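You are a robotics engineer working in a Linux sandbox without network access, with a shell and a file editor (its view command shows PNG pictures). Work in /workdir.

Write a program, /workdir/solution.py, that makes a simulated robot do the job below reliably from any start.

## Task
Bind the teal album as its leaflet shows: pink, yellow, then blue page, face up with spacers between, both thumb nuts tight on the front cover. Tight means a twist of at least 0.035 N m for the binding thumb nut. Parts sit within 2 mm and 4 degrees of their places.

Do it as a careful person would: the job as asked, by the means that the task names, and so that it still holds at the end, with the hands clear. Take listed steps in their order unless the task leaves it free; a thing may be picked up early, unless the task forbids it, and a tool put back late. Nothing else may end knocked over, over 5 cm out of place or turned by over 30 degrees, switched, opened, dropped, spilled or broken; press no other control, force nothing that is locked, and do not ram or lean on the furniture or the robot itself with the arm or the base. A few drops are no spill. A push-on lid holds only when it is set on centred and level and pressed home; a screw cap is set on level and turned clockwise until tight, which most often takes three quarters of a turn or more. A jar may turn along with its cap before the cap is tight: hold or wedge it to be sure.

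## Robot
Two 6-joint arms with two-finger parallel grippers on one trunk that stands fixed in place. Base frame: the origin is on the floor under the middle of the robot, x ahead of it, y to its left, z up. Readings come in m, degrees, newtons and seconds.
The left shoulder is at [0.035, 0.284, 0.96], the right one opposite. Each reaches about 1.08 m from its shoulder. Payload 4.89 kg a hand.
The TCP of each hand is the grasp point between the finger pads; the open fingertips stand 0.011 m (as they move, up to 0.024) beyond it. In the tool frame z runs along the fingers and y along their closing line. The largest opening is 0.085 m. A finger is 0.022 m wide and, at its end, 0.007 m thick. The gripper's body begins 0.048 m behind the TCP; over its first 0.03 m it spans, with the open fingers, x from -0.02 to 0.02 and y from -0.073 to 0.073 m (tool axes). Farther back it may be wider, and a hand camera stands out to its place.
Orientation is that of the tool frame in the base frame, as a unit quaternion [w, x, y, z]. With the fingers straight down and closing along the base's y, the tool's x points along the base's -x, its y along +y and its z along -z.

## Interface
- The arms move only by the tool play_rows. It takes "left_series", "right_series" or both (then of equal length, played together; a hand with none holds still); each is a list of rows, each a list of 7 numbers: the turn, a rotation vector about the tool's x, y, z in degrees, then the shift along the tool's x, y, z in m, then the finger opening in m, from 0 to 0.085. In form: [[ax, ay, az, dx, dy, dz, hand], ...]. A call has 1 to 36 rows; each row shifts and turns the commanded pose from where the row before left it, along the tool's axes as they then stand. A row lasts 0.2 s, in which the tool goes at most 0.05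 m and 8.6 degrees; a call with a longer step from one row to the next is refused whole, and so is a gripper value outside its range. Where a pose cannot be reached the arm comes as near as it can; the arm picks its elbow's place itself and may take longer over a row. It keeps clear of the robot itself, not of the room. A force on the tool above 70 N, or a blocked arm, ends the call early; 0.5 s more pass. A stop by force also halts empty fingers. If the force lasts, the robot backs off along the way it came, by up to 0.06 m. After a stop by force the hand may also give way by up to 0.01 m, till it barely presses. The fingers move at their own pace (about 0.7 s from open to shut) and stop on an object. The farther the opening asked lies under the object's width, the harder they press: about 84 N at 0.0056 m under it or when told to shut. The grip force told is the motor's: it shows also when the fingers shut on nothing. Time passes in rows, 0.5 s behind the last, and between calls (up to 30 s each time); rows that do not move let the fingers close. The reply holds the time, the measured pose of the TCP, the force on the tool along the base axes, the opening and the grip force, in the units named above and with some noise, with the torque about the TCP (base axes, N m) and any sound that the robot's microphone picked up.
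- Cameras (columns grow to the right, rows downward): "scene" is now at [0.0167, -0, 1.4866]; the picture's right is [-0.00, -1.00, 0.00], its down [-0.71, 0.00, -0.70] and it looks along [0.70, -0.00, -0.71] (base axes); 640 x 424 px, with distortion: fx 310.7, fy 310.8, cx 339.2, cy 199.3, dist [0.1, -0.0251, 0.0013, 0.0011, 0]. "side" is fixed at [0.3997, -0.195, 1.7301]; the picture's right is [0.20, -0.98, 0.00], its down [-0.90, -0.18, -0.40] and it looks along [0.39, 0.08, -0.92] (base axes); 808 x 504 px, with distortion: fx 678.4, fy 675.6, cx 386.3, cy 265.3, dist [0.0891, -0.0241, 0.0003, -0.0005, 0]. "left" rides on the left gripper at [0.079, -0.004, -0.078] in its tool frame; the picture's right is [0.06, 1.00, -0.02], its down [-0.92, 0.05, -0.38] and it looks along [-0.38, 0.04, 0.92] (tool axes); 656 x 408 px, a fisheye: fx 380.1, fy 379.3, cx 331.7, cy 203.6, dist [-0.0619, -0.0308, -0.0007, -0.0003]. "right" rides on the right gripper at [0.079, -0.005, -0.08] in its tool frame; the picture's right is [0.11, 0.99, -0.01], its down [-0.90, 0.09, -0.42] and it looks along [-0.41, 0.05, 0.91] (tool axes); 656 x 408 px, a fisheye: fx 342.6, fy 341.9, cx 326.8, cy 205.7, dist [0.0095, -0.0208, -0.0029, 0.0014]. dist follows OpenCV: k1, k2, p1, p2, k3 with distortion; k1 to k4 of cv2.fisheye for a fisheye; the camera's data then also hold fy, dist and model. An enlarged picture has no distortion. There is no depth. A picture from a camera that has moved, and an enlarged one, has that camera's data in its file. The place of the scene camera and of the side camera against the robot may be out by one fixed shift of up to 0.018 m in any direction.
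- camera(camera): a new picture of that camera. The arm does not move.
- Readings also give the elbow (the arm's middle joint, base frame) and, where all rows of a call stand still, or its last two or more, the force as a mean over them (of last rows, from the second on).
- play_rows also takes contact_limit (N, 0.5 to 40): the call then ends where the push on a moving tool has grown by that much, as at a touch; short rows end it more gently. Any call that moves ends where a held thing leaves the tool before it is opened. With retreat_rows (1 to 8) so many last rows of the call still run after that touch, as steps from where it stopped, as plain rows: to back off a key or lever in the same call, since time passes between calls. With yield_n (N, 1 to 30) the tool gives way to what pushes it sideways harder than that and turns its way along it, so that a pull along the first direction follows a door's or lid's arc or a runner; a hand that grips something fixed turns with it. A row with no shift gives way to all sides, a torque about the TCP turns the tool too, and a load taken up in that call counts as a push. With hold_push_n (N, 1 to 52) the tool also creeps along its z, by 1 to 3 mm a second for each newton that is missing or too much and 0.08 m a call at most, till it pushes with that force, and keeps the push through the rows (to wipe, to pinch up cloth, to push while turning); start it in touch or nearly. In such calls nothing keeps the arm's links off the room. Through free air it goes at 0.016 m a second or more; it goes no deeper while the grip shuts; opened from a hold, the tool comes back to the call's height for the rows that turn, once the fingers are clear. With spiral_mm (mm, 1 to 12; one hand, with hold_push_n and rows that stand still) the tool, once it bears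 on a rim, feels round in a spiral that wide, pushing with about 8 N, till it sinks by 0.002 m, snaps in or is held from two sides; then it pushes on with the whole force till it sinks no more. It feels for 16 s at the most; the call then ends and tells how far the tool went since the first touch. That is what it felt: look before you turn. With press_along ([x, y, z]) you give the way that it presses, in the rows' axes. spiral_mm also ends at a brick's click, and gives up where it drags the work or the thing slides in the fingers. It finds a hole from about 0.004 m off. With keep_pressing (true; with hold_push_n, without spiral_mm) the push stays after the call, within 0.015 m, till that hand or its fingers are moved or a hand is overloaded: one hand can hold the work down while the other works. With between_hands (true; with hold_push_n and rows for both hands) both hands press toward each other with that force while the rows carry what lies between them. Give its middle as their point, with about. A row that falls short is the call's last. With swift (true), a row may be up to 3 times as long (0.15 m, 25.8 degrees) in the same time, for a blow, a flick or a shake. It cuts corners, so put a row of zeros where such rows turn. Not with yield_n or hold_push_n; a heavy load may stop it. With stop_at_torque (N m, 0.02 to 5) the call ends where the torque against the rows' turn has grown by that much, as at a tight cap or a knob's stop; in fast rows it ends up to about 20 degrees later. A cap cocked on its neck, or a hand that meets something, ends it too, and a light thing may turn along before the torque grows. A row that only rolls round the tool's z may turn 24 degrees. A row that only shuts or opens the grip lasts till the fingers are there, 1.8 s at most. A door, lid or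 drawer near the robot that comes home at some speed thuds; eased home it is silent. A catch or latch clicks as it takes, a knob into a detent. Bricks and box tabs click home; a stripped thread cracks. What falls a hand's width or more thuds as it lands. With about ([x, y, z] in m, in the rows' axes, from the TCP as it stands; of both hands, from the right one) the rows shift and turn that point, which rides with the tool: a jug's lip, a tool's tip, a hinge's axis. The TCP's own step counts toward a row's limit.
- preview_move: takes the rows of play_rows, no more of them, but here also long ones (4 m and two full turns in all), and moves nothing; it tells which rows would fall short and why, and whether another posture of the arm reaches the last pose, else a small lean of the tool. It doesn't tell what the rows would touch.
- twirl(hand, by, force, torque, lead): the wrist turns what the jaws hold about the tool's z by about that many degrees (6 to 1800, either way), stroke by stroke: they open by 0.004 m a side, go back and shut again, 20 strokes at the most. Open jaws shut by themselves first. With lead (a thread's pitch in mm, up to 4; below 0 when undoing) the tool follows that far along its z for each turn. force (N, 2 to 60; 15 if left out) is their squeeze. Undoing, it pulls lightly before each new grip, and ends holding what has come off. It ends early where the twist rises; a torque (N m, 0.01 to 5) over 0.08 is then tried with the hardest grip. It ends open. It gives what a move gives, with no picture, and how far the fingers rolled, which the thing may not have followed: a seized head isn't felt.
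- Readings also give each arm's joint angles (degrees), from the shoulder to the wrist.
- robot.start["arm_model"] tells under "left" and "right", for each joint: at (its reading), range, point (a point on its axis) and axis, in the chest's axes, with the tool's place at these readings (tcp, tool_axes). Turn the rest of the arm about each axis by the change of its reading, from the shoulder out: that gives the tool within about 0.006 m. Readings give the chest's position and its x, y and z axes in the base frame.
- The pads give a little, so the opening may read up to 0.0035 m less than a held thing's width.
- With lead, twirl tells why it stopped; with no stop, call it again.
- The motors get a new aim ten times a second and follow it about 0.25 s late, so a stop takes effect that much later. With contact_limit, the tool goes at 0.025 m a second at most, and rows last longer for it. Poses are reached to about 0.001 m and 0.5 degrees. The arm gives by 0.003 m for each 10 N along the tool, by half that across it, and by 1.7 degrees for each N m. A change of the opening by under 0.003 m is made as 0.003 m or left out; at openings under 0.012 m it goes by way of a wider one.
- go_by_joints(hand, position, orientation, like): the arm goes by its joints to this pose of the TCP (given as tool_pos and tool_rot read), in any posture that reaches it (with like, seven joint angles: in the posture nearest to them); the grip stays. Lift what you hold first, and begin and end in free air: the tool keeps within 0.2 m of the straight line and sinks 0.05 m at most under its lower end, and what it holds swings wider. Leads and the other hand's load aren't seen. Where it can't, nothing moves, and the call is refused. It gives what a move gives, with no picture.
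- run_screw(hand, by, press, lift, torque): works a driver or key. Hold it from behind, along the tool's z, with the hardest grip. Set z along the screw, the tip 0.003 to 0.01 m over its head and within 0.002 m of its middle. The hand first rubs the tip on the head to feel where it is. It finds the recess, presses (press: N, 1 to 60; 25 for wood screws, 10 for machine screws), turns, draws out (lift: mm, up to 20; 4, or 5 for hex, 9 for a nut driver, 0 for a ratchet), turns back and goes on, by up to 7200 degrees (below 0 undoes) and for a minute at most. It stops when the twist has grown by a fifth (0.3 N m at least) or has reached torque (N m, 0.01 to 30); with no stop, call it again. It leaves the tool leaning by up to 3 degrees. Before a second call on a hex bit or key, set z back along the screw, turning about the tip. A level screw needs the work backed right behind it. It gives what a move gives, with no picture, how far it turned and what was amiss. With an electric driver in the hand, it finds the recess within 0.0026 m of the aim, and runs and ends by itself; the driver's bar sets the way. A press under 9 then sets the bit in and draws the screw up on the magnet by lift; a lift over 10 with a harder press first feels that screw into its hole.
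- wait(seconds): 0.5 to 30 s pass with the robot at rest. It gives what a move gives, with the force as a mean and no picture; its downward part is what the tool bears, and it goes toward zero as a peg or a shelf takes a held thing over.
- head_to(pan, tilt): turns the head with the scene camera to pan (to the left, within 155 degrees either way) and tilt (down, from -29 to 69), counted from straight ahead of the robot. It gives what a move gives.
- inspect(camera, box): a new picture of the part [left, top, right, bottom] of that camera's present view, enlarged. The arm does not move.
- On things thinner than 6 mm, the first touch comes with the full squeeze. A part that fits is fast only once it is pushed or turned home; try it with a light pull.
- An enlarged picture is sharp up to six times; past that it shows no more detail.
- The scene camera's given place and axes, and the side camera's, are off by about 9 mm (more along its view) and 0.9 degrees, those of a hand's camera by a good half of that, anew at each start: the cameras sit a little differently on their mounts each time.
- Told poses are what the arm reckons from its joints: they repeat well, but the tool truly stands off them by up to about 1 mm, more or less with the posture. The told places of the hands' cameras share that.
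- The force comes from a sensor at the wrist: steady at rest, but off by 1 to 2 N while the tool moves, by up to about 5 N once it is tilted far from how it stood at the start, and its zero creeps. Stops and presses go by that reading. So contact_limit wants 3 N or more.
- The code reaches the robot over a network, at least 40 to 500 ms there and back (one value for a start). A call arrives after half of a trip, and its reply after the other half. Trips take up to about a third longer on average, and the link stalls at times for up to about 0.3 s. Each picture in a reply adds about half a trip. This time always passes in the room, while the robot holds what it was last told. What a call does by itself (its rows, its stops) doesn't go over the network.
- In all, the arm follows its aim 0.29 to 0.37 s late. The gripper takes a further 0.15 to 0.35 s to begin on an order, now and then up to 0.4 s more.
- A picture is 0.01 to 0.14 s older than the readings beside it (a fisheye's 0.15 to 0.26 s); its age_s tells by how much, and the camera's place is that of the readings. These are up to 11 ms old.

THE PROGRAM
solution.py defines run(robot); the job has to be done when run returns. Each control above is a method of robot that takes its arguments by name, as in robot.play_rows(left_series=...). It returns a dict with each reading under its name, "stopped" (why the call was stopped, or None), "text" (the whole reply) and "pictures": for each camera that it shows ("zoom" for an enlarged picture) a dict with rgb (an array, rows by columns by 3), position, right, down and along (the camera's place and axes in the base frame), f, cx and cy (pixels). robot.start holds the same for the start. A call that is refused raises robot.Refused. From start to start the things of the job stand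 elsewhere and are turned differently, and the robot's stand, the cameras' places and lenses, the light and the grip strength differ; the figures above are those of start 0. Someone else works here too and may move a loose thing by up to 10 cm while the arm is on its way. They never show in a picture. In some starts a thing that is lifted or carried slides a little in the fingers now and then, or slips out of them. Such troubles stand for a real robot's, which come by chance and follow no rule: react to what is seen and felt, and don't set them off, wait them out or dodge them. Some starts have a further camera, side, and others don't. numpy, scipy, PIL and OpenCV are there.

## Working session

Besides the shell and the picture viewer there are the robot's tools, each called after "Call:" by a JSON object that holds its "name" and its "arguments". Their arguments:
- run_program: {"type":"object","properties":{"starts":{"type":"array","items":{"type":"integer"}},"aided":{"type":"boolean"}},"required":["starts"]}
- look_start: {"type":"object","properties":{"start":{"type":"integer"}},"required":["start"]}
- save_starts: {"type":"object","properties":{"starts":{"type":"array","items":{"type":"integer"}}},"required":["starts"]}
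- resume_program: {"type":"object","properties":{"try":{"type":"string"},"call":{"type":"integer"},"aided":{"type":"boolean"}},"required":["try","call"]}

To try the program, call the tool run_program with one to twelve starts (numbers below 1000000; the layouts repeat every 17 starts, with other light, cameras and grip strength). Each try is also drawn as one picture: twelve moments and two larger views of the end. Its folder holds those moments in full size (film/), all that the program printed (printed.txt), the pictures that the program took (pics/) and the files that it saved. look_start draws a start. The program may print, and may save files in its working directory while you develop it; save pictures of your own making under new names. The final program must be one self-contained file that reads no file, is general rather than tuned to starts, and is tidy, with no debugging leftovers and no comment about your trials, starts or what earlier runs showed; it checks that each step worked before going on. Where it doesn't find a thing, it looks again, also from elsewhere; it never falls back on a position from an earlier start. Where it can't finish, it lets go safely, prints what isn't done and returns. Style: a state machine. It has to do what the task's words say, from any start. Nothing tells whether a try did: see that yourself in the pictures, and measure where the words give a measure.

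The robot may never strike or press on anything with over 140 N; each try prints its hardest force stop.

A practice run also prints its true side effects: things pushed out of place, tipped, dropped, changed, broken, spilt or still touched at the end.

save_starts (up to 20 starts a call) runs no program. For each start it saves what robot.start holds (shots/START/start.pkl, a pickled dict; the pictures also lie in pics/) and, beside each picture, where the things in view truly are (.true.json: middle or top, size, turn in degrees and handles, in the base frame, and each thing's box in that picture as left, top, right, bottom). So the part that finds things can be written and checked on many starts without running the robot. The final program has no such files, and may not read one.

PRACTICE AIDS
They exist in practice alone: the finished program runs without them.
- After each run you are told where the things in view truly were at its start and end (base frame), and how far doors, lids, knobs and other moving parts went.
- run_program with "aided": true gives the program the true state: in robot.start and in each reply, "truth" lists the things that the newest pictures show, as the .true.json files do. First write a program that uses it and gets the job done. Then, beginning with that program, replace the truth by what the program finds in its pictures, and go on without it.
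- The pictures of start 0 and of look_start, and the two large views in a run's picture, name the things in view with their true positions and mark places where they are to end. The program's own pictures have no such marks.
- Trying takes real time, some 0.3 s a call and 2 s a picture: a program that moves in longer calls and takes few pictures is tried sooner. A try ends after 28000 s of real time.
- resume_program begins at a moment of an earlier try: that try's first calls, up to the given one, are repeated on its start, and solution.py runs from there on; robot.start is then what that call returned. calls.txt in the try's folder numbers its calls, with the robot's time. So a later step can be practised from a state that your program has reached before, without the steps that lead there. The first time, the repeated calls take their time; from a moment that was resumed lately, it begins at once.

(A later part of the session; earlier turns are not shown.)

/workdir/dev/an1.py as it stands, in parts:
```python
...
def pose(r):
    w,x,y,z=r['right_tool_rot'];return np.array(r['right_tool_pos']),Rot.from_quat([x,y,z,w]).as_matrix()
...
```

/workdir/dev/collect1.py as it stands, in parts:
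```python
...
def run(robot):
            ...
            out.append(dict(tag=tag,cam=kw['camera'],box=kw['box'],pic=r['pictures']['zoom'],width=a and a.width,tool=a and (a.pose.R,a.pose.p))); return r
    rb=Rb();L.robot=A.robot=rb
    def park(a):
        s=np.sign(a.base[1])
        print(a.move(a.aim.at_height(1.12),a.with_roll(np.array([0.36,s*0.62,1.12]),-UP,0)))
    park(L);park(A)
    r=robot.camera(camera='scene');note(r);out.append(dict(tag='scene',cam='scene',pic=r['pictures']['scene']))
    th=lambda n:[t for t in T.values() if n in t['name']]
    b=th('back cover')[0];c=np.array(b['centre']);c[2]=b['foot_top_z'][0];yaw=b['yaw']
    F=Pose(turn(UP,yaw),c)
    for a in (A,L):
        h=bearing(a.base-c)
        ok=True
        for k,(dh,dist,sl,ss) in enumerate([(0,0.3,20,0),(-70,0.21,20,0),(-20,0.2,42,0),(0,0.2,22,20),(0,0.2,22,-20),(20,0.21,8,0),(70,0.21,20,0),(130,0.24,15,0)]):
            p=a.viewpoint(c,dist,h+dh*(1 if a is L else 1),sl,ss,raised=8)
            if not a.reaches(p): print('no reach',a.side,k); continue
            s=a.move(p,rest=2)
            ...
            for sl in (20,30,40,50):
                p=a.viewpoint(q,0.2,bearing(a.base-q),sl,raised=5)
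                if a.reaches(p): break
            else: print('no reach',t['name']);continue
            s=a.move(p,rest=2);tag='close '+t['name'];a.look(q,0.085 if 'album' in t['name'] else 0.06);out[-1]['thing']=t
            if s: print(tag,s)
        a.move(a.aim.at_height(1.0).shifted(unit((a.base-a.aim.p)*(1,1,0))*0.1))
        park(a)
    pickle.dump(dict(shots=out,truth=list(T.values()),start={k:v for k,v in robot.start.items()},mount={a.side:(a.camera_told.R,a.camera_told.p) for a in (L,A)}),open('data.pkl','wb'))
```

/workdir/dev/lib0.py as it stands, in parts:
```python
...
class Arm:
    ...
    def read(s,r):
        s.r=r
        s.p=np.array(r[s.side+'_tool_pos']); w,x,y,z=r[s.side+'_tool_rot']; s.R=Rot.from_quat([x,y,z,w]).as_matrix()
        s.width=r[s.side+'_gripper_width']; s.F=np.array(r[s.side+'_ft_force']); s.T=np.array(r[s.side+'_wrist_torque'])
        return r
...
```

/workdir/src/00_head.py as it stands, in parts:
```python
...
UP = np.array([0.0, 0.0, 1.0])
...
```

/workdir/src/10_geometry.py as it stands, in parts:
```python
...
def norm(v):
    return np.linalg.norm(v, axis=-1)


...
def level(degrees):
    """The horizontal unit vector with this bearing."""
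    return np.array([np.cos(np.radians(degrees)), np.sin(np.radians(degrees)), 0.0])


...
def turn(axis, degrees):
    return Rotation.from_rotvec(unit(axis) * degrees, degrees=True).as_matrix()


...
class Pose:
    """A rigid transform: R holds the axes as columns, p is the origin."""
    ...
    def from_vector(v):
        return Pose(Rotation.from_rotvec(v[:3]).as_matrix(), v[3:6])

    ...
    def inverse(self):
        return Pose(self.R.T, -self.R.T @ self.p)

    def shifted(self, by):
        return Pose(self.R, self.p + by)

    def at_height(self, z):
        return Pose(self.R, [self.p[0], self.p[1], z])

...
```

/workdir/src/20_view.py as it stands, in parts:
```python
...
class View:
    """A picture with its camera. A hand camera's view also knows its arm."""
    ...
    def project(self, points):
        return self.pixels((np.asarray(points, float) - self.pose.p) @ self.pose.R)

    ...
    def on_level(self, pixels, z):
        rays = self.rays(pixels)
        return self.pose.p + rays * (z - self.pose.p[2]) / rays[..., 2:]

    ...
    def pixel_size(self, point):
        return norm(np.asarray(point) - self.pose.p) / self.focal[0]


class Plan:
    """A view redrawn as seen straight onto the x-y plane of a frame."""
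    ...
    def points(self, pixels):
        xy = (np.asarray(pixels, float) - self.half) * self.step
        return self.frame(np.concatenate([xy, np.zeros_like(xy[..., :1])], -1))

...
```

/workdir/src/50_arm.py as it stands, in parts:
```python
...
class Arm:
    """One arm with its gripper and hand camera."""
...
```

```bash
cd /workdir; cat > dev/common.py <<'E'
import glob,pickle,sys,types,time
import numpy as np
np.set_printoptions(suppress=True,linewidth=200,precision=4)
for f in sorted(glob.glob('/workdir/src/*.py')): exec(compile(open(f).read(),f,'exec'))
DATA=sorted(glob.glob('/workdir/runs/00[67]_*/data.pkl'),key=lambda f:int(f.split('start')[1].split('/')[0]))
class FakeRobot:
    def __init__(s,start): s.start=start
def load(f,cal=True):
    d=pickle.load(open(f,'rb')); d['n']=int(f.split('start')[1].split('/')[0])
    d['arms']={s:Arm(FakeRobot(d['start']),s) for s in('left','right')}
    for s,a in d['arms'].items():
        a.camera_told=Pose(*d['mount'][s])
    if cal:
        d['cal']=pickle.load(open(f.replace('data.pkl','cal.pkl'),'rb'))
        for s,c in d['cal'].items(): d['arms'][s].camera_error=Pose(*c['err'])
    d['th']=lambda n:[t for t in d['truth'] if n in t['name']]
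    b=d['th']('back cover')[0]; d['F']=Pose(turn(UP,b['yaw']),[*b['centre'][:2],b['foot_top_z'][0]])
    def views(tag,side=None):
        o=[]
        for s in d['shots']:
            if s['tag'].startswith(tag) and side in(None,s['cam']):
                a=d['arms'].get(s['cam'])
                if a: a.width=s['width']
                v=View(s['pic'],a); v.shot=s; o.append(v)
        return o
    d['views']=views
    return d
def bgr(x): return np.ascontiguousarray(np.clip(x,0,255).astype(np.uint8)[...,::-1])
def sheet_of(ims,cols,out='/workdir/dev/m.png',size=None):
    if size: ims=[cv2.resize(i,None,fx=size/max(i.shape[:2]),fy=size/max(i.shape[:2]),interpolation=cv2.INTER_AREA) for i in ims]
    h=max(i.shape[0] for i in ims);w=max(i.shape[1] for i in ims);rows=(len(ims)+cols-1)//cols
    M=np.zeros((rows*h,cols*w,3),np.uint8)
    for k,i in enumerate(ims):
        r,c=divmod(k,cols);M[r*h:r*h+i.shape[0],c*w:c*w+i.shape[1]]=i if i.ndim==3 else i[...,None]
    cv2.imwrite(out,M)
def label(im,t):
    cv2.putText(im,t,(3,14),0,0.5,(0,0,0),3);cv2.putText(im,t,(3,14),0,0.5,(255,255,255),1);return im
def dots(im,px,c=(0,0,255),r=1):
    for p in np.reshape(px,(-1,2)):
        if np.all(np.abs(p)<5000): cv2.circle(im,tuple(np.round(p*16).astype(int)),int(r*16),c,-1,cv2.LINE_AA,4)
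    return im
E
cat > dev/t.py <<'E'
from common import *
ims=[];sc=[]
for f in DATA:
    d=load(f,False)
    for v in d['views']('survey'): ims.append(label(bgr(v.rgb),str(d['n'])))
    v=d['views']('scene')[0]
    out=[]
    for v in [v]+d['views']('survey'):
        row={}
        for n,off in (('back cover',(-.056,0,.003)),('pink',(-.053,0,.002)),('yellow al',(-.053,0,.002)),('blue al',(-.053,0,.002)),('spacer',(0,0,.008)),('board',(0.09,0.05,.006)),('board',(-.1,-.145,0))):
            for t in d['th'](n):
                P=Pose(turn(UP,t['yaw']),[*t['centre'][:2],t['foot_top_z'][0]])(off)
                if v.tool is None: continue
                pl=Plan(v,Pose(None,P),0.002,0.001)
                if pl.clear.all(): row[n[:4]+str(off[2])[-1]]=np.median(pl.rgb.reshape(-1,3),0).astype(int).tolist()
        if row: print(d['n'],v.shot['cam'][0],str(row).replace(' ','').replace("'",''))
sheet_of(ims,6,size=320)
E
cd dev; python3 t.py
```

```text
3 r {back3:[84,182,203],pink2:[219,175,220],boar6:[81,79,92],boar0:[182,151,153]}
3 r {pink2:[173,150,180],spac8:[111,91,85],boar6:[88,88,107]}
3 l {back3:[79,212,234],yell2:[227,216,102],blue2:[86,133,235],spac8:[131,110,103],boar0:[187,158,155]}
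5 r {back3:[78,217,229],pink2:[252,198,229],blue2:[103,147,255],boar6:[105,94,101],boar0:[179,147,121]}
5 r {pink2:[251,217,244],spac8:[154,113,99],boar6:[117,106,118]}
5 l {back3:[77,72,84],yell2:[228,202,78],blue2:[90,128,230],spac8:[128,93,82],boar6:[90,101,112],boar0:[130,109,99]}
7 r {back3:[70,85,102],pink2:[66,68,83],spac8:[86,80,70],boar6:[64,72,85],boar0:[187,177,158]}
7 r {pink2:[85,94,113],spac8:[108,103,95],boar6:[82,95,114]}
7 l {back3:[60,187,201],yell2:[220,212,63],blue2:[84,127,230],spac8:[117,100,83],boar0:[202,176,148]}
9 r {back3:[81,224,224],pink2:[239,183,199],blue2:[103,158,254],boar6:[97,101,101],boar0:[242,202,164]}
9 r {pink2:[254,222,238],spac8:[142,119,92],boar6:[108,114,120]}
9 l {back3:[74,202,204],yell2:[234,232,81],blue2:[86,132,227],spac8:[114,94,73],boar0:[225,189,154]}
11 r {back3:[92,222,232],pink2:[239,188,223],boar6:[89,86,98],boar0:[254,220,201]}
11 r {pink2:[235,200,229],spac8:[133,110,97],boar6:[102,100,118]}
11 l {back3:[92,231,248],yell2:[206,195,87],blue2:[93,124,199],spac8:[180,163,154],boar0:[247,225,210]}
12 r {back3:[81,189,210],pink2:[254,166,217],blue2:[92,138,249],boar6:[79,75,89],boar0:[179,153,141]}
12 r {pink2:[254,202,254],spac8:[130,107,99],boar6:[96,93,113]}
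12 l {yell2:[230,209,103],blue2:[85,119,209],spac8:[97,78,71],boar0:[179,151,136]}
13 r {back3:[58,197,208],pink2:[254,146,202],boar6:[93,80,95],boar0:[254,192,166]}
13 r {pink2:[254,165,223],spac8:[120,85,72],boar6:[103,90,109]}
13 l {back3:[67,82,108],yell2:[254,216,48],blue2:[73,131,253],spac8:[120,94,91],boar0:[242,194,179]}
15 r {back3:[63,196,186],pink2:[254,211,253],spac8:[98,71,55],boar6:[103,96,106],boar0:[254,197,147]}
15 r {pink2:[254,198,243],spac8:[90,63,49],boar6:[103,97,110]}
15 l {back3:[65,204,193],yell2:[254,228,55],blue2:[85,143,253],spac8:[143,108,90],boar0:[246,188,138]}
19 r {back3:[58,174,209],pink2:[241,178,238],blue2:[93,139,239],boar6:[90,80,104],boar0:[241,209,205]}
19 r {pink2:[254,207,253],spac8:[144,105,100],boar6:[115,106,142]}
19 l {back3:[65,186,215],yell2:[243,215,117],blue2:[86,129,225],spac8:[132,96,93],boar0:[243,186,175]}
```

View /workdir/dev/m.png

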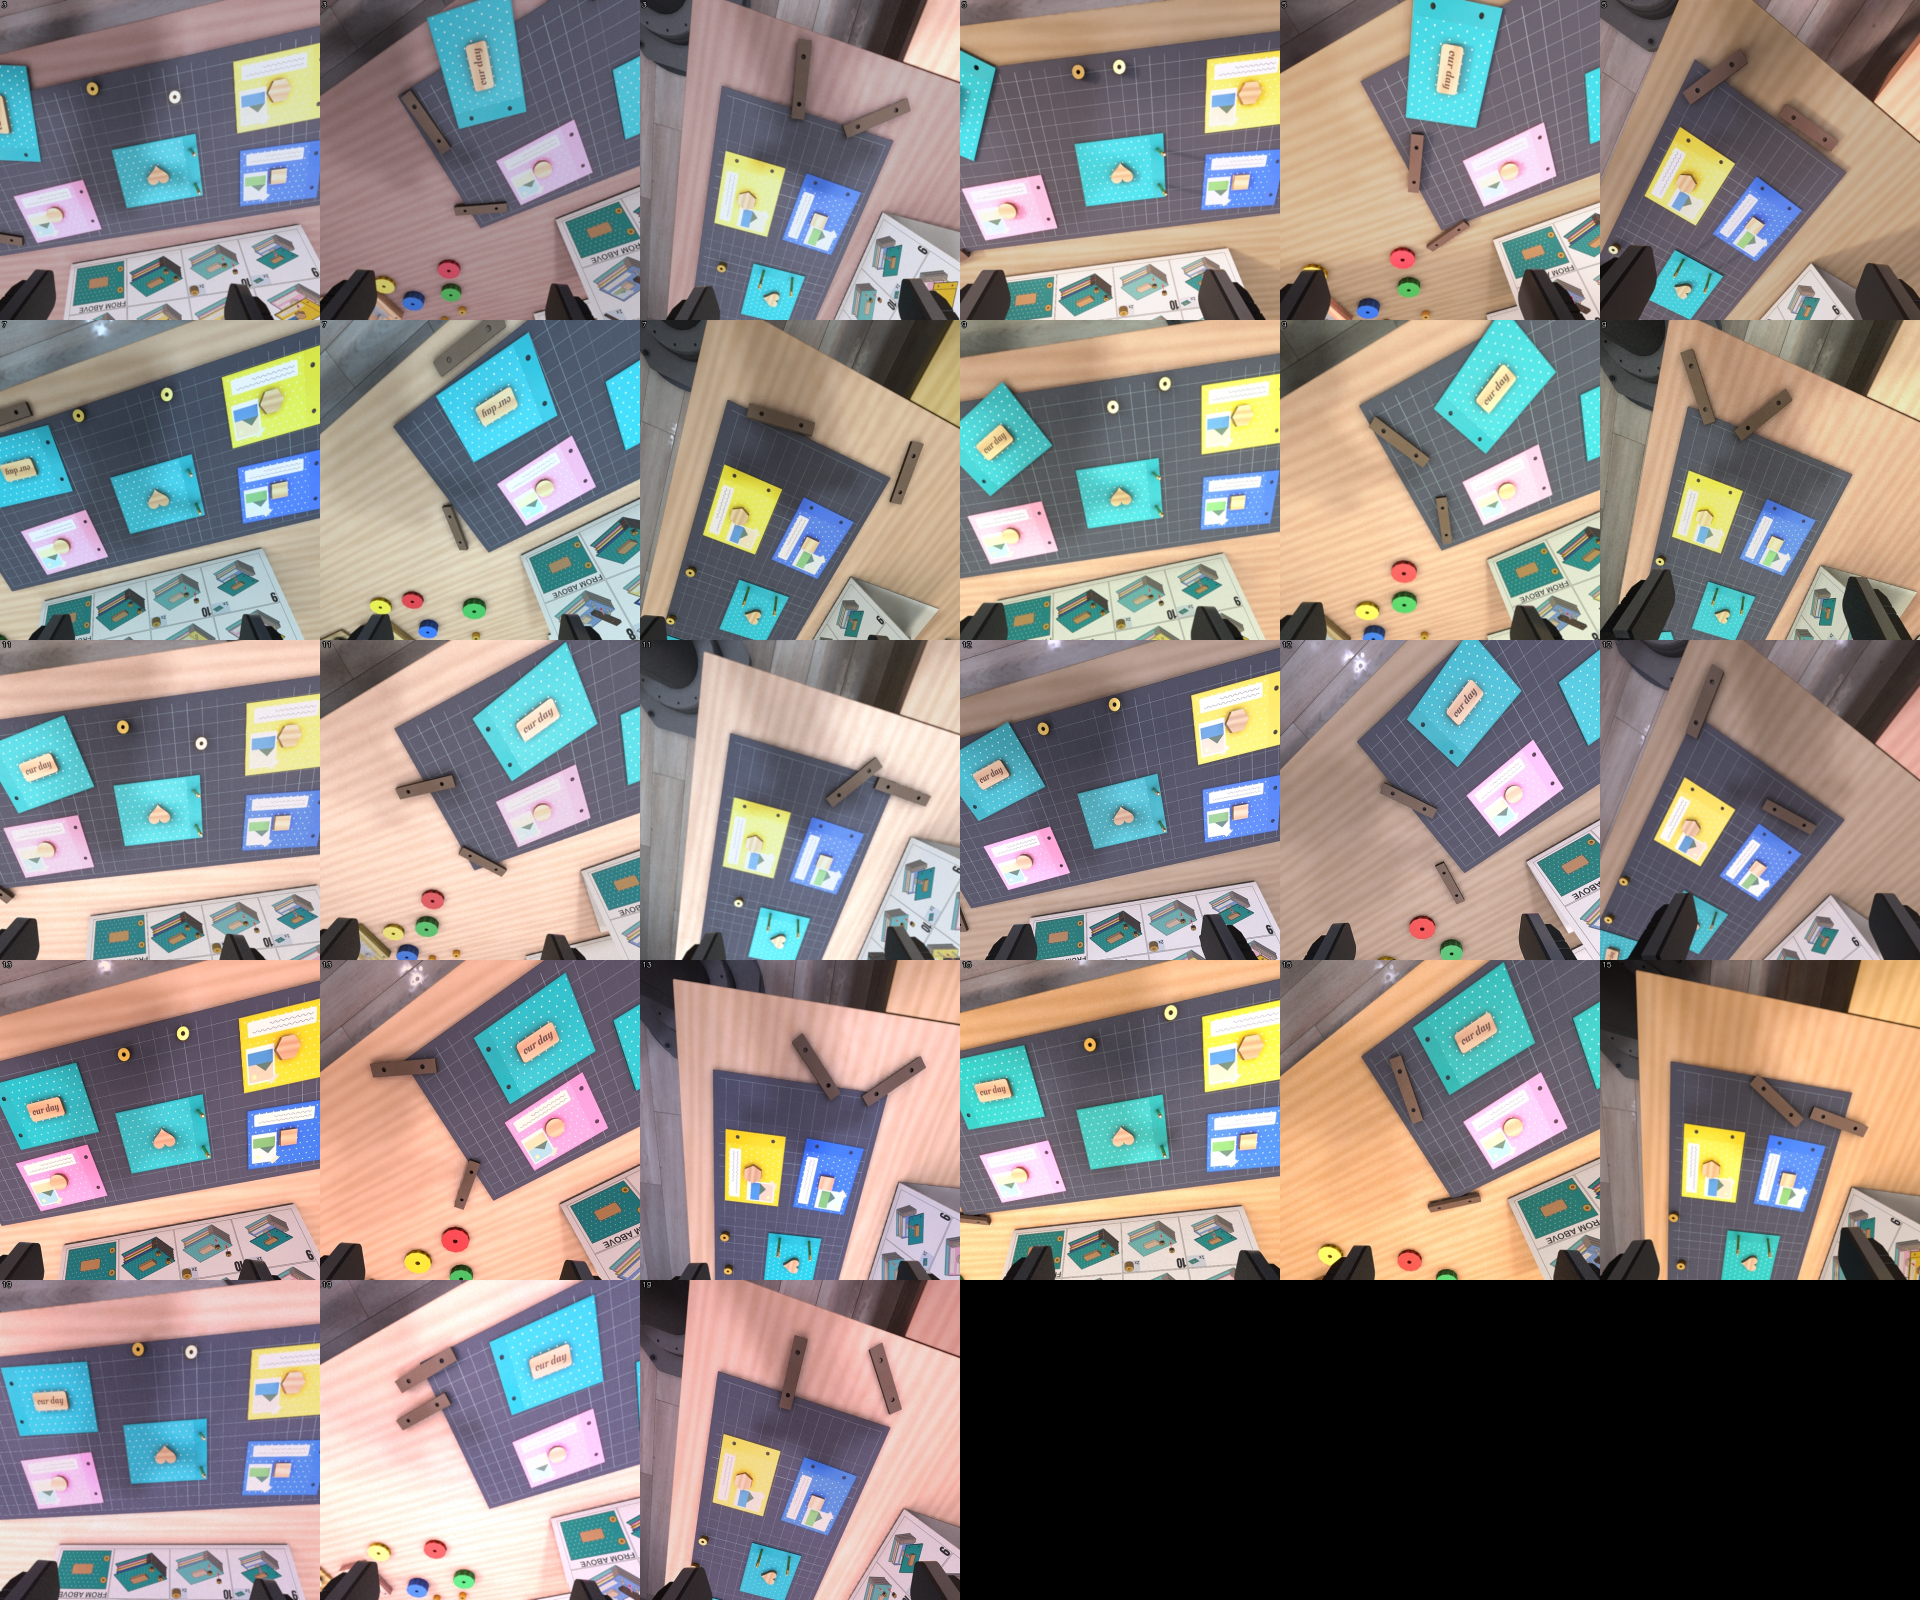

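```bash
cd /workdir; cat > src/35_calib.py <<'E'


# ---------------------------------------------------------------- hand camera calibration

def teal_mask(rgb):
    r, g, b = np.moveaxis(cv2.GaussianBlur(rgb, (0, 0), 0.8), -1, 0)
    return (g - r > 0.25 * g + 8) & (b < 1.33 * g) & (b > 0.75 * g)


def blobs(mask, least_area):
    """Outer contours of a mask, largest first."""
    contours, _ = cv2.findContours(mask.astype(np.uint8), cv2.RETR_EXTERNAL, cv2.CHAIN_APPROX_NONE)
    contours = sorted(contours, key=cv2.contourArea, reverse=True)
    return [c[:, 0] for c in contours if cv2.contourArea(c) >= least_area]


def enclosing_rectangle(points):
    """The level frame (x along the longer side) and the size of the smallest rectangle round points."""
    (x, y), (a, b), angle = cv2.minAreaRect((points[:, :2] * 1000).astype(np.float32))
    frame = Pose(turn(UP, angle if a > b else angle + 90), (x / 1000, y / 1000, points[0, 2]))
    return frame, np.array([max(a, b), min(a, b)]) / 1000


def cover_dots(view, near):
    """The frame and size of the teal cover nearest to `near`, and the pixels of its white dots."""
    found = []
    for contour in blobs(teal_mask(view.rgb), (0.07 / view.pixel_size(near.p)) ** 2):
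        frame, size = enclosing_rectangle(view.on_level(contour, near.p[2]))
        if contour.min() > 0 and np.all(contour.max(0) < view.size - 1) and 1.2 < size[0] / size[1] < 1.45:
            found.append((frame, size))
    if not found:
        return None
    frame, size = min(found, key=lambda f: norm(f[0].p - near.p))
    if frame.R[:, 0] @ near.R[:, 0] < 0:
        frame = frame @ HALF_TURN
    step = size[0] / 500
    plan = Plan(view, frame, size / 2 - 0.003, step)
    red = cv2.GaussianBlur(plan.rgb[..., 0], (0, 0), 1.0)
    bright = cv2.morphologyEx(red, cv2.MORPH_TOPHAT, np.ones((17, 17), np.uint8))
    teal = teal_mask(plan.rgb)
    _, labels, stats, centres = cv2.connectedComponentsWithStats((bright > 0.4 * np.percentile(bright, 99.5)).astype(np.uint8))
    ring = 10 * np.array([level(a)[:2] for a in range(0, 360, 30)])
    dots = []
    for centre, (_, _, w, h, area) in zip(centres[1:], stats[1:]):
        around = np.round(centre + ring).astype(int)
        if (12 < area < 130 and abs(w - h) < 3 and around.min() >= 0 and np.all(around.max(0) <= 2 * plan.half)
                and teal[around[:, 1], around[:, 0]].all()):
            dots.append(centre)
    if len(dots) < 30:
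        return None
    return frame, size, view.project(plan.points(dots))


def solve_camera_error(sightings):
    """How a hand camera truly sits on its bracket, from one cover's dots seen from several poses.

    Takes (view, frame, size, dot pixels) tuples. Returns the correction of the told camera pose,
    the cover's height and how far the views disagree (m)."""
    marks, names = np.empty((0, 2)), []
    for view, frame, size, pixels in sightings:
        places = frame.inverse()(view.on_level(pixels, frame.p[2]))[:, :2] / size * (0.128, 0.097)
        gaps, name = cKDTree(marks).query(places)
        fresh = gaps > 0.003
        name[fresh] = len(marks) + np.arange(fresh.sum())
        marks = np.vstack([marks, places[fresh]])
        names.append(name)
    name = np.concatenate(names)
    counts = np.bincount(name)[:, None]
    rays = [view.rays(pixels) @ view.pose.R for view, _, _, pixels in sightings]
    middle = sightings[0][1].p

    def scatter(x, jitter):
        error, normal = Pose.from_vector(x[:6]), np.array([x[7], x[8], 1.0])
        hits = []
        for (view, *_), local, shake in zip(sightings, rays, jitter):
            camera = view.told @ Pose.from_vector(shake) @ error
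            ways = local @ camera.R.T
            hits.append(camera.p + ways * ((middle + x[6] * UP - camera.p) @ normal / (ways @ normal))[:, None])
        hits = np.vstack(hits)[:, :2]
        means = np.column_stack([np.bincount(name, hits[:, k]) for k in (0, 1)]) / counts
        return hits - means[name]

    spread = np.array([0.02] * 3 + [0.01] * 3 + [0.1, 0.002, 0.002])
    shake_spread = np.tile([0.0002] * 3 + [0.0001] * 3, len(sightings))
    still = np.zeros((len(sightings), 6))
    rough = least_squares(lambda x: np.r_[scatter(x * spread, still).ravel() / 0.0005, x], np.zeros(9)).x

    def misfit(x):
        gaps = scatter(x[:9] * spread, (x[9:] * shake_spread).reshape(-1, 6)).ravel() / 0.0001
        return np.r_[gaps / (1 + gaps ** 2) ** 0.25, x]

    x = least_squares(misfit, np.r_[rough, still.ravel()], max_nfev=25).x[:9] * spread
    gaps = norm(scatter(x, still))
    worst = max(np.median(part) for part in np.split(gaps, np.cumsum([len(n) for n in names])[:-1]))
    return Pose.from_vector(x[:6]), middle[2] + x[6], worst
E
cat >> src/10_geometry.py <<'E'


HALF_TURN = Pose(turn(UP, 180))
E
cat > dev/cal.py <<'E'
from common import *
for f in DATA:
    d=load(f,False);out={}
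    for s in('right','left'):
        S=[];near=d['F'].shifted(UP*0.008)
        for v in d['views']('cal',s):
            c=cover_dots(v,near)
            if c: S.append((v,*c))
        if len(S)<4: continue
        t=time.time();e,z,w=solve_camera_error(S)
        out[s]=dict(err=(e.R,e.p),z=z)
        v=S[0][0];v.pose=v.told@e
        fr,size,_=cover_dots(v,near.at_height(z))
        e2,z2,_=solve_camera_error(S[1:-1])
        print(d['n'],s,[len(x[3]) for x in S],'rot',Rotation.from_matrix(e.R).as_rotvec(degrees=True).round(2),'p',(e.p*1e3).round(1),'z-foot %.1f worst %.2f'%((z-d['F'].p[2])*1e3,w*1e3),'xy',((fr.p-d['F'].p)[:2]*1e3).round(1),'sub',((e2.p-e.p)*1e3).round(2),'cam',((d['arms'][s].camera_told@e).p*1e3).round(1),'%.1fs'%(time.time()-t))
    pickle.dump(out,open(f.replace('data.pkl','cal.pkl'),'wb'))
E
cd dev; python3 cal.py
```

```text
3 right [89, 86, 85, 88, 88, 89] rot [-0.28  0.06  0.04] p [ 5.5 -0.2 -9.8] z-foot 3.7 worst 0.28 xy [-0.3 -0.1] sub [-0.32  0.31 -1.35] cam [ 81.7   3.7 -86.2] 0.2s
3 left [89, 86, 78, 84, 88, 86, 90, 87] rot [-0.52 -0.02  0.49] p [ 4.3 -2.   6.2] z-foot 3.9 worst 0.40 xy [ 0.7 -0.7] sub [-0.1  -0.46  3.24] cam [ 83.3   4.7 -73.2] 0.3s
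5 right [89, 89, 83, 87, 88, 88, 89] rot [-0.38 -0.16  0.08] p [-0.3 -1.   9.6] z-foot 2.8 worst 0.19 xy [-0.2  0. ] sub [-0.07 -0.46  4.28] cam [ 79.4  -0.2 -66.7] 0.2s
5 left [87, 87, 79, 86, 88, 88, 87] rot [0.26 0.76 0.2 ] p [ 3.5  0.2 11.9] z-foot 3.1 worst 0.22 xy [ 0.2 -0. ] sub [ 0.01  0.08 -0.96] cam [ 68.   -3.5 -66.9] 0.2s
7 right [90, 89, 86, 90] rot [ 0.34  0.57 -0.33] p [ 5.2 -4.4 -2.4] z-foot 3.4 worst 0.24 xy [-0.3 -0.6] sub [ 2.12 -1.24 -1.  ] cam [ 92.    6.2 -82.1] 0.1s
7 left [89, 84, 81, 87, 90, 88, 88, 88] rot [-0.12 -0.48 -0.4 ] p [ 5.  -1.6  7. ] z-foot 3.0 worst 0.44 xy [-0.4 -0. ] sub [-0.19 -0.1   1.43] cam [ 80.8   3.6 -70.1] 0.3s
9 right [89, 88, 83, 89, 87, 87, 88, 89] rot [0.09 0.12 0.13] p [ 2.1 -3.6  3.7] z-foot 2.9 worst 0.18 xy [-1.  -0.3] sub [-0.08  0.1  -1.2 ] cam [ 79.8  -0.3 -74.6] 0.3s
9 left [88, 85, 79, 85, 88, 88, 88, 88] rot [ 0.15 -0.12 -0.53] p [ 3.4  1.  -2.6] z-foot 3.3 worst 0.26 xy [-0.6 -0.4] sub [-0.    0.08 -0.84] cam [ 81.1   0.6 -80.9] 0.3s
11 right [89, 88, 83, 87, 87, 88, 88, 89] rot [0.03 0.08 0.37] p [1.7 0.6 0.4] z-foot 3.1 worst 0.19 xy [-0.6 -0.8] sub [ 0.05 -0.3   2.32] cam [ 79.7   3.9 -79.7] 0.2s
11 left [87, 88, 79, 88, 86, 88, 89, 88] rot [ 0.4  -0.2  -0.57] p [ -0.9  -3.6 -11. ] z-foot 3.6 worst 0.18 xy [0.3 0.4] sub [ 0.11 -0.55  4.33] cam [ 88.9   0.6 -90.4] 0.3s
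12 right [88, 85, 86, 89, 88, 88, 87, 89] rot [-0.44 -0.14 -0.42] p [ 1.3 -2.6 -2.4] z-foot 3.5 worst 0.25 xy [ 0.1 -0.3] sub [-0.2  -1.41 12.38] cam [ 89.    5.2 -80.3] 0.4s
13 right [89, 87, 86, 87, 87, 88, 88, 88] rot [ 0.54 -0.49  0.57] p [-0.8 -1.7  8.4] z-foot 4.0 worst 0.28 xy [ 0.6 -0.5] sub [ 0.1  -0.69  5.84] cam [ 79.2   2.2 -68.4] 0.3s
13 left [86, 87, 81, 84, 88, 89, 88, 88] rot [0.41 0.07 0.01] p [ 3.1 -3.4  4.3] z-foot 3.3 worst 0.24 xy [ 0.5 -0.4] sub [-0.04 -0.06  0.43] cam [ 82.1  -0.9 -75.9] 0.3s
15 right [90, 86, 87, 86, 88, 89, 88, 88] rot [-0.08  0.03 -0.07] p [-1.7 -2.6  2.1] z-foot 3.3 worst 0.84 xy [1.3 1.2] sub [ 0.08 -0.58  3.71] cam [ 80.4  -3.  -78.8] 0.3s
15 left [87, 86, 80, 87, 88, 90, 91, 88] rot [0.22 0.13 0.15] p [ 2.3 -0.8  2.6] z-foot 3.2 worst 0.28 xy [-0.2  1. ] sub [-0.13 -0.18  1.48] cam [ 79.2   4.8 -76.2] 0.4s
19 right [89, 86, 84, 87, 88, 87, 88, 89] rot [ 0.37 -0.74 -0.54] p [-2.3  1.   7.9] z-foot 3.6 worst 0.39 xy [-0.  -0.1] sub [  4.03 -20.4  127.96] cam [ 74.6   1.4 -70.5] 0.7s
19 left [89, 84, 80, 85, 90, 88, 86, 87] rot [-0.5  -0.04  0.36] p [ 3.4 -0.3 13.6] z-foot 3.1 worst 0.31 xy [-0.4  0.3] sub [ 0.02  0.11 -0.78] cam [ 74.5   5.1 -65.5] 0.3s
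```

```bash
cd /workdir/dev; cat > t.py <<'E'
from common import *
for f in DATA[3:]:
    d=load(f)
    for s in d['cal']:
        near=d['F'].at_height(d['cal'][s]['z']);P=[];V=d['views']('cal',s)
        for v in V:
            c=cover_dots(v,near); P.append(v.on_level(c[2],near.p[2])[:,:2])
        o=[]
        for p in P:
            g,i=cKDTree(P[0]).query(p);dd=(p-P[0][i])[g<0.003];o.append(np.r_[dd.mean(0),dd.std(0).mean()])
        o=np.array(o)*1e3;o[:,:2]-=o[:,:2].mean(0)
        print(d['n'],s[0],' | '.join('%.2f %.2f s%.2f'%tuple(x) for x in o))
        if d['n']==15: print('   tool diff',[((v.tool.p-v.shot['tool'][1])*1e3).round(1).tolist() for v in V])
ims=[]
for f in DATA:
    d=load(f)
    for v in d['views']('posts','right'):
        if v.shot['box'][2]-v.shot['box'][0]<200:
            for y in(-1,1):
                pl=Plan(v,d['F']@Pose(None,(-.0535,.029*y,d['th']('back cover')[0]['size'][2])),0.008,0.00008)
                if pl.clear[100,100]: ims.append(label(bgr(pl.rgb),str(d['n'])))
sheet_of(ims,9)
E
python3 t.py
```

```text
9 r -0.09 0.02 s0.00 | 0.06 0.08 s0.04 | -0.07 -0.06 s0.04 | 0.12 -0.04 s0.04 | 0.19 -0.04 s0.04 | -0.12 0.03 s0.03 | -0.08 -0.06 s0.04 | 0.01 0.08 s0.04
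9 l 0.13 0.04 s0.00 | 0.07 0.16 s0.03 | 0.10 -0.24 s0.04 | 0.11 0.10 s0.04 | -0.25 0.04 s0.05 | 0.02 -0.15 s0.04 | -0.13 0.01 s0.05 | -0.04 0.05 s0.05
11 r -0.06 -0.10 s0.00 | 0.04 0.13 s0.05 | 0.16 -0.11 s0.06 | 0.02 0.14 s0.05 | -0.11 -0.03 s0.06 | -0.06 0.03 s0.03 | 0.03 0.04 s0.07 | -0.02 -0.10 s0.04
11 l 0.09 -0.14 s0.00 | -0.07 0.00 s0.03 | -0.04 -0.03 s0.05 | -0.14 0.12 s0.05 | 0.14 0.07 s0.03 | -0.01 0.19 s0.04 | 0.11 -0.07 s0.07 | -0.09 -0.14 s0.07
12 r 0.17 -0.03 s0.00 | 0.04 -0.03 s0.05 | -0.21 0.16 s0.09 | 0.06 -0.16 s0.05 | -0.06 -0.11 s0.07 | 0.02 0.07 s0.07 | -0.25 0.06 s0.06 | 0.23 0.04 s0.07
13 r -0.14 -0.24 s0.00 | 0.01 -0.00 s0.03 | 0.17 0.20 s0.08 | 0.14 0.20 s0.06 | -0.04 -0.01 s0.04 | -0.16 -0.15 s0.05 | 0.03 0.05 s0.06 | -0.01 -0.04 s0.06
13 l 0.20 0.01 s0.00 | -0.05 0.01 s0.03 | 0.08 0.12 s0.04 | 0.13 -0.17 s0.04 | -0.18 0.14 s0.05 | -0.09 -0.11 s0.03 | -0.04 0.01 s0.03 | -0.05 0.00 s0.04
15 r 0.81 0.24 s0.00 | -0.09 0.10 s0.08 | -0.21 -0.10 s0.05 | -0.17 0.01 s0.08 | -0.03 0.09 s0.05 | -0.23 -0.30 s0.08 | -0.12 -0.13 s0.06 | 0.04 0.08 s0.09
   tool diff [[0.4, 0.1, -0.1], [0.1, 0.2, -0.1], [-0.1, 0.1, 0.0], [0.3, 0.0, 0.2], [-0.1, 0.3, 0.1], [0.1, -0.2, 0.0], [0.1, -0.2, -0.1], [0.0, 0.2, -0.1]]
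15 l -0.06 0.08 s0.00 | 0.18 0.12 s0.05 | -0.16 -0.23 s0.05 | -0.15 0.01 s0.04 | 0.03 -0.17 s0.05 | 0.28 0.01 s0.04 | -0.25 0.13 s0.04 | 0.13 0.05 s0.04
   tool diff [[-0.2, 0.1, -0.0], [0.1, 0.0, -0.1], [-0.1, -0.4, -0.0], [-0.1, 0.0, 0.2], [0.1, 0.1, 0.1], [0.1, 0.1, 0.4], [-0.1, 0.2, -0.2], [0.0, 0.2, 0.1]]
19 r 0.08 -0.11 s0.00 | -0.17 0.26 s0.25 | -0.52 -0.07 s0.33 | -0.38 -0.07 s0.32 | 0.34 -0.16 s0.25 | 0.18 0.16 s0.20 | 0.12 -0.13 s0.25 | 0.35 0.14 s0.17
19 l 0.05 0.01 s0.00 | 0.06 0.09 s0.03 | 0.24 -0.00 s0.03 | 0.06 -0.09 s0.03 | -0.21 -0.24 s0.06 | -0.22 0.18 s0.03 | 0.07 0.05 s0.03 | -0.05 -0.01 s0.05
```

View /workdir/dev/m.png

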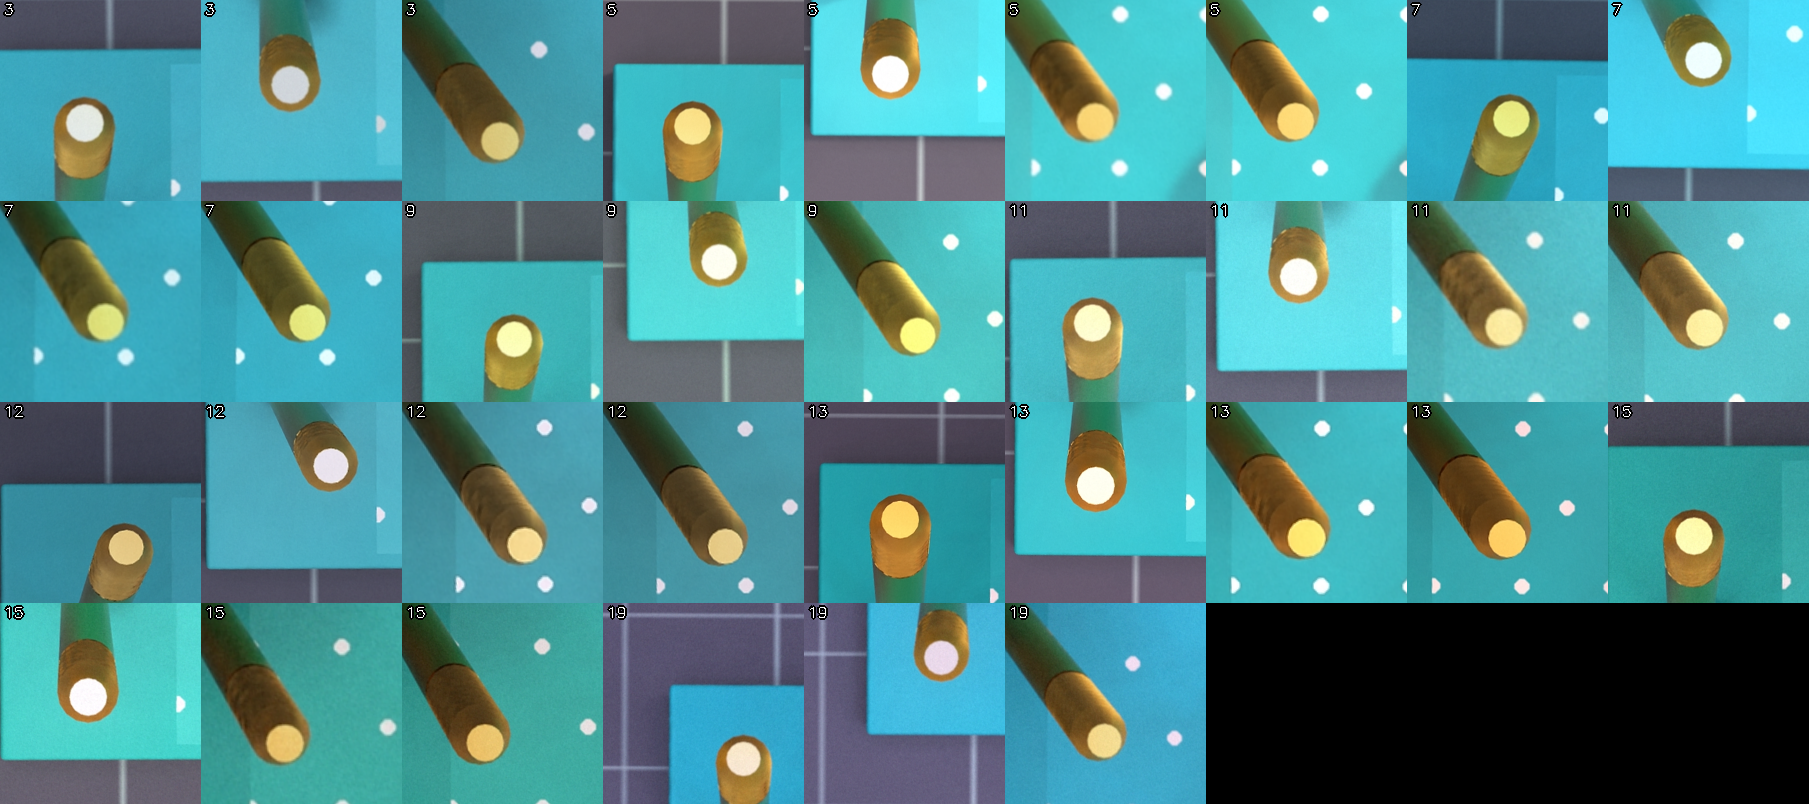

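```bash
cd /workdir/dev; cat > t.py <<'E'
from common import *
ims=[]
d=load([f for f in DATA if 'start13' in f][0])
def grid(pl,im):
    for k in range(-70,71,10):
        p=int(round(k*1e-3/pl.step))
        cv2.line(im,(pl.half[0]+p,0),(pl.half[0]+p,6 if k else 2000),(0,0,255),1);cv2.line(im,(0,pl.half[1]+p),(6 if k else 2000,pl.half[1]+p),(0,0,255),1)
    return im
zm=d['cal']['left']['z']-0.003
for v in d['views']('close'):
    t=v.shot['thing']
    if 'album' in t['name']:
        z=zm+t['size'][2]
        pl=Plan(v,Pose(turn(UP,t['yaw']),[*t['centre'][:2],z]),(0.07,0.055),0.00025);ims.append(grid(pl,bgr(pl.rgb)))
v=d['views']('cal5','left')[0]
for z in (0.003,0.0108):
    pl=Plan(v,d['F'].at_height(zm+z),(0.07,0.055),0.00025);ims.append(grid(pl,bgr(pl.rgb)))
sheet_of(ims,3)
E
python3 t.py
```

```text
(no output)
```

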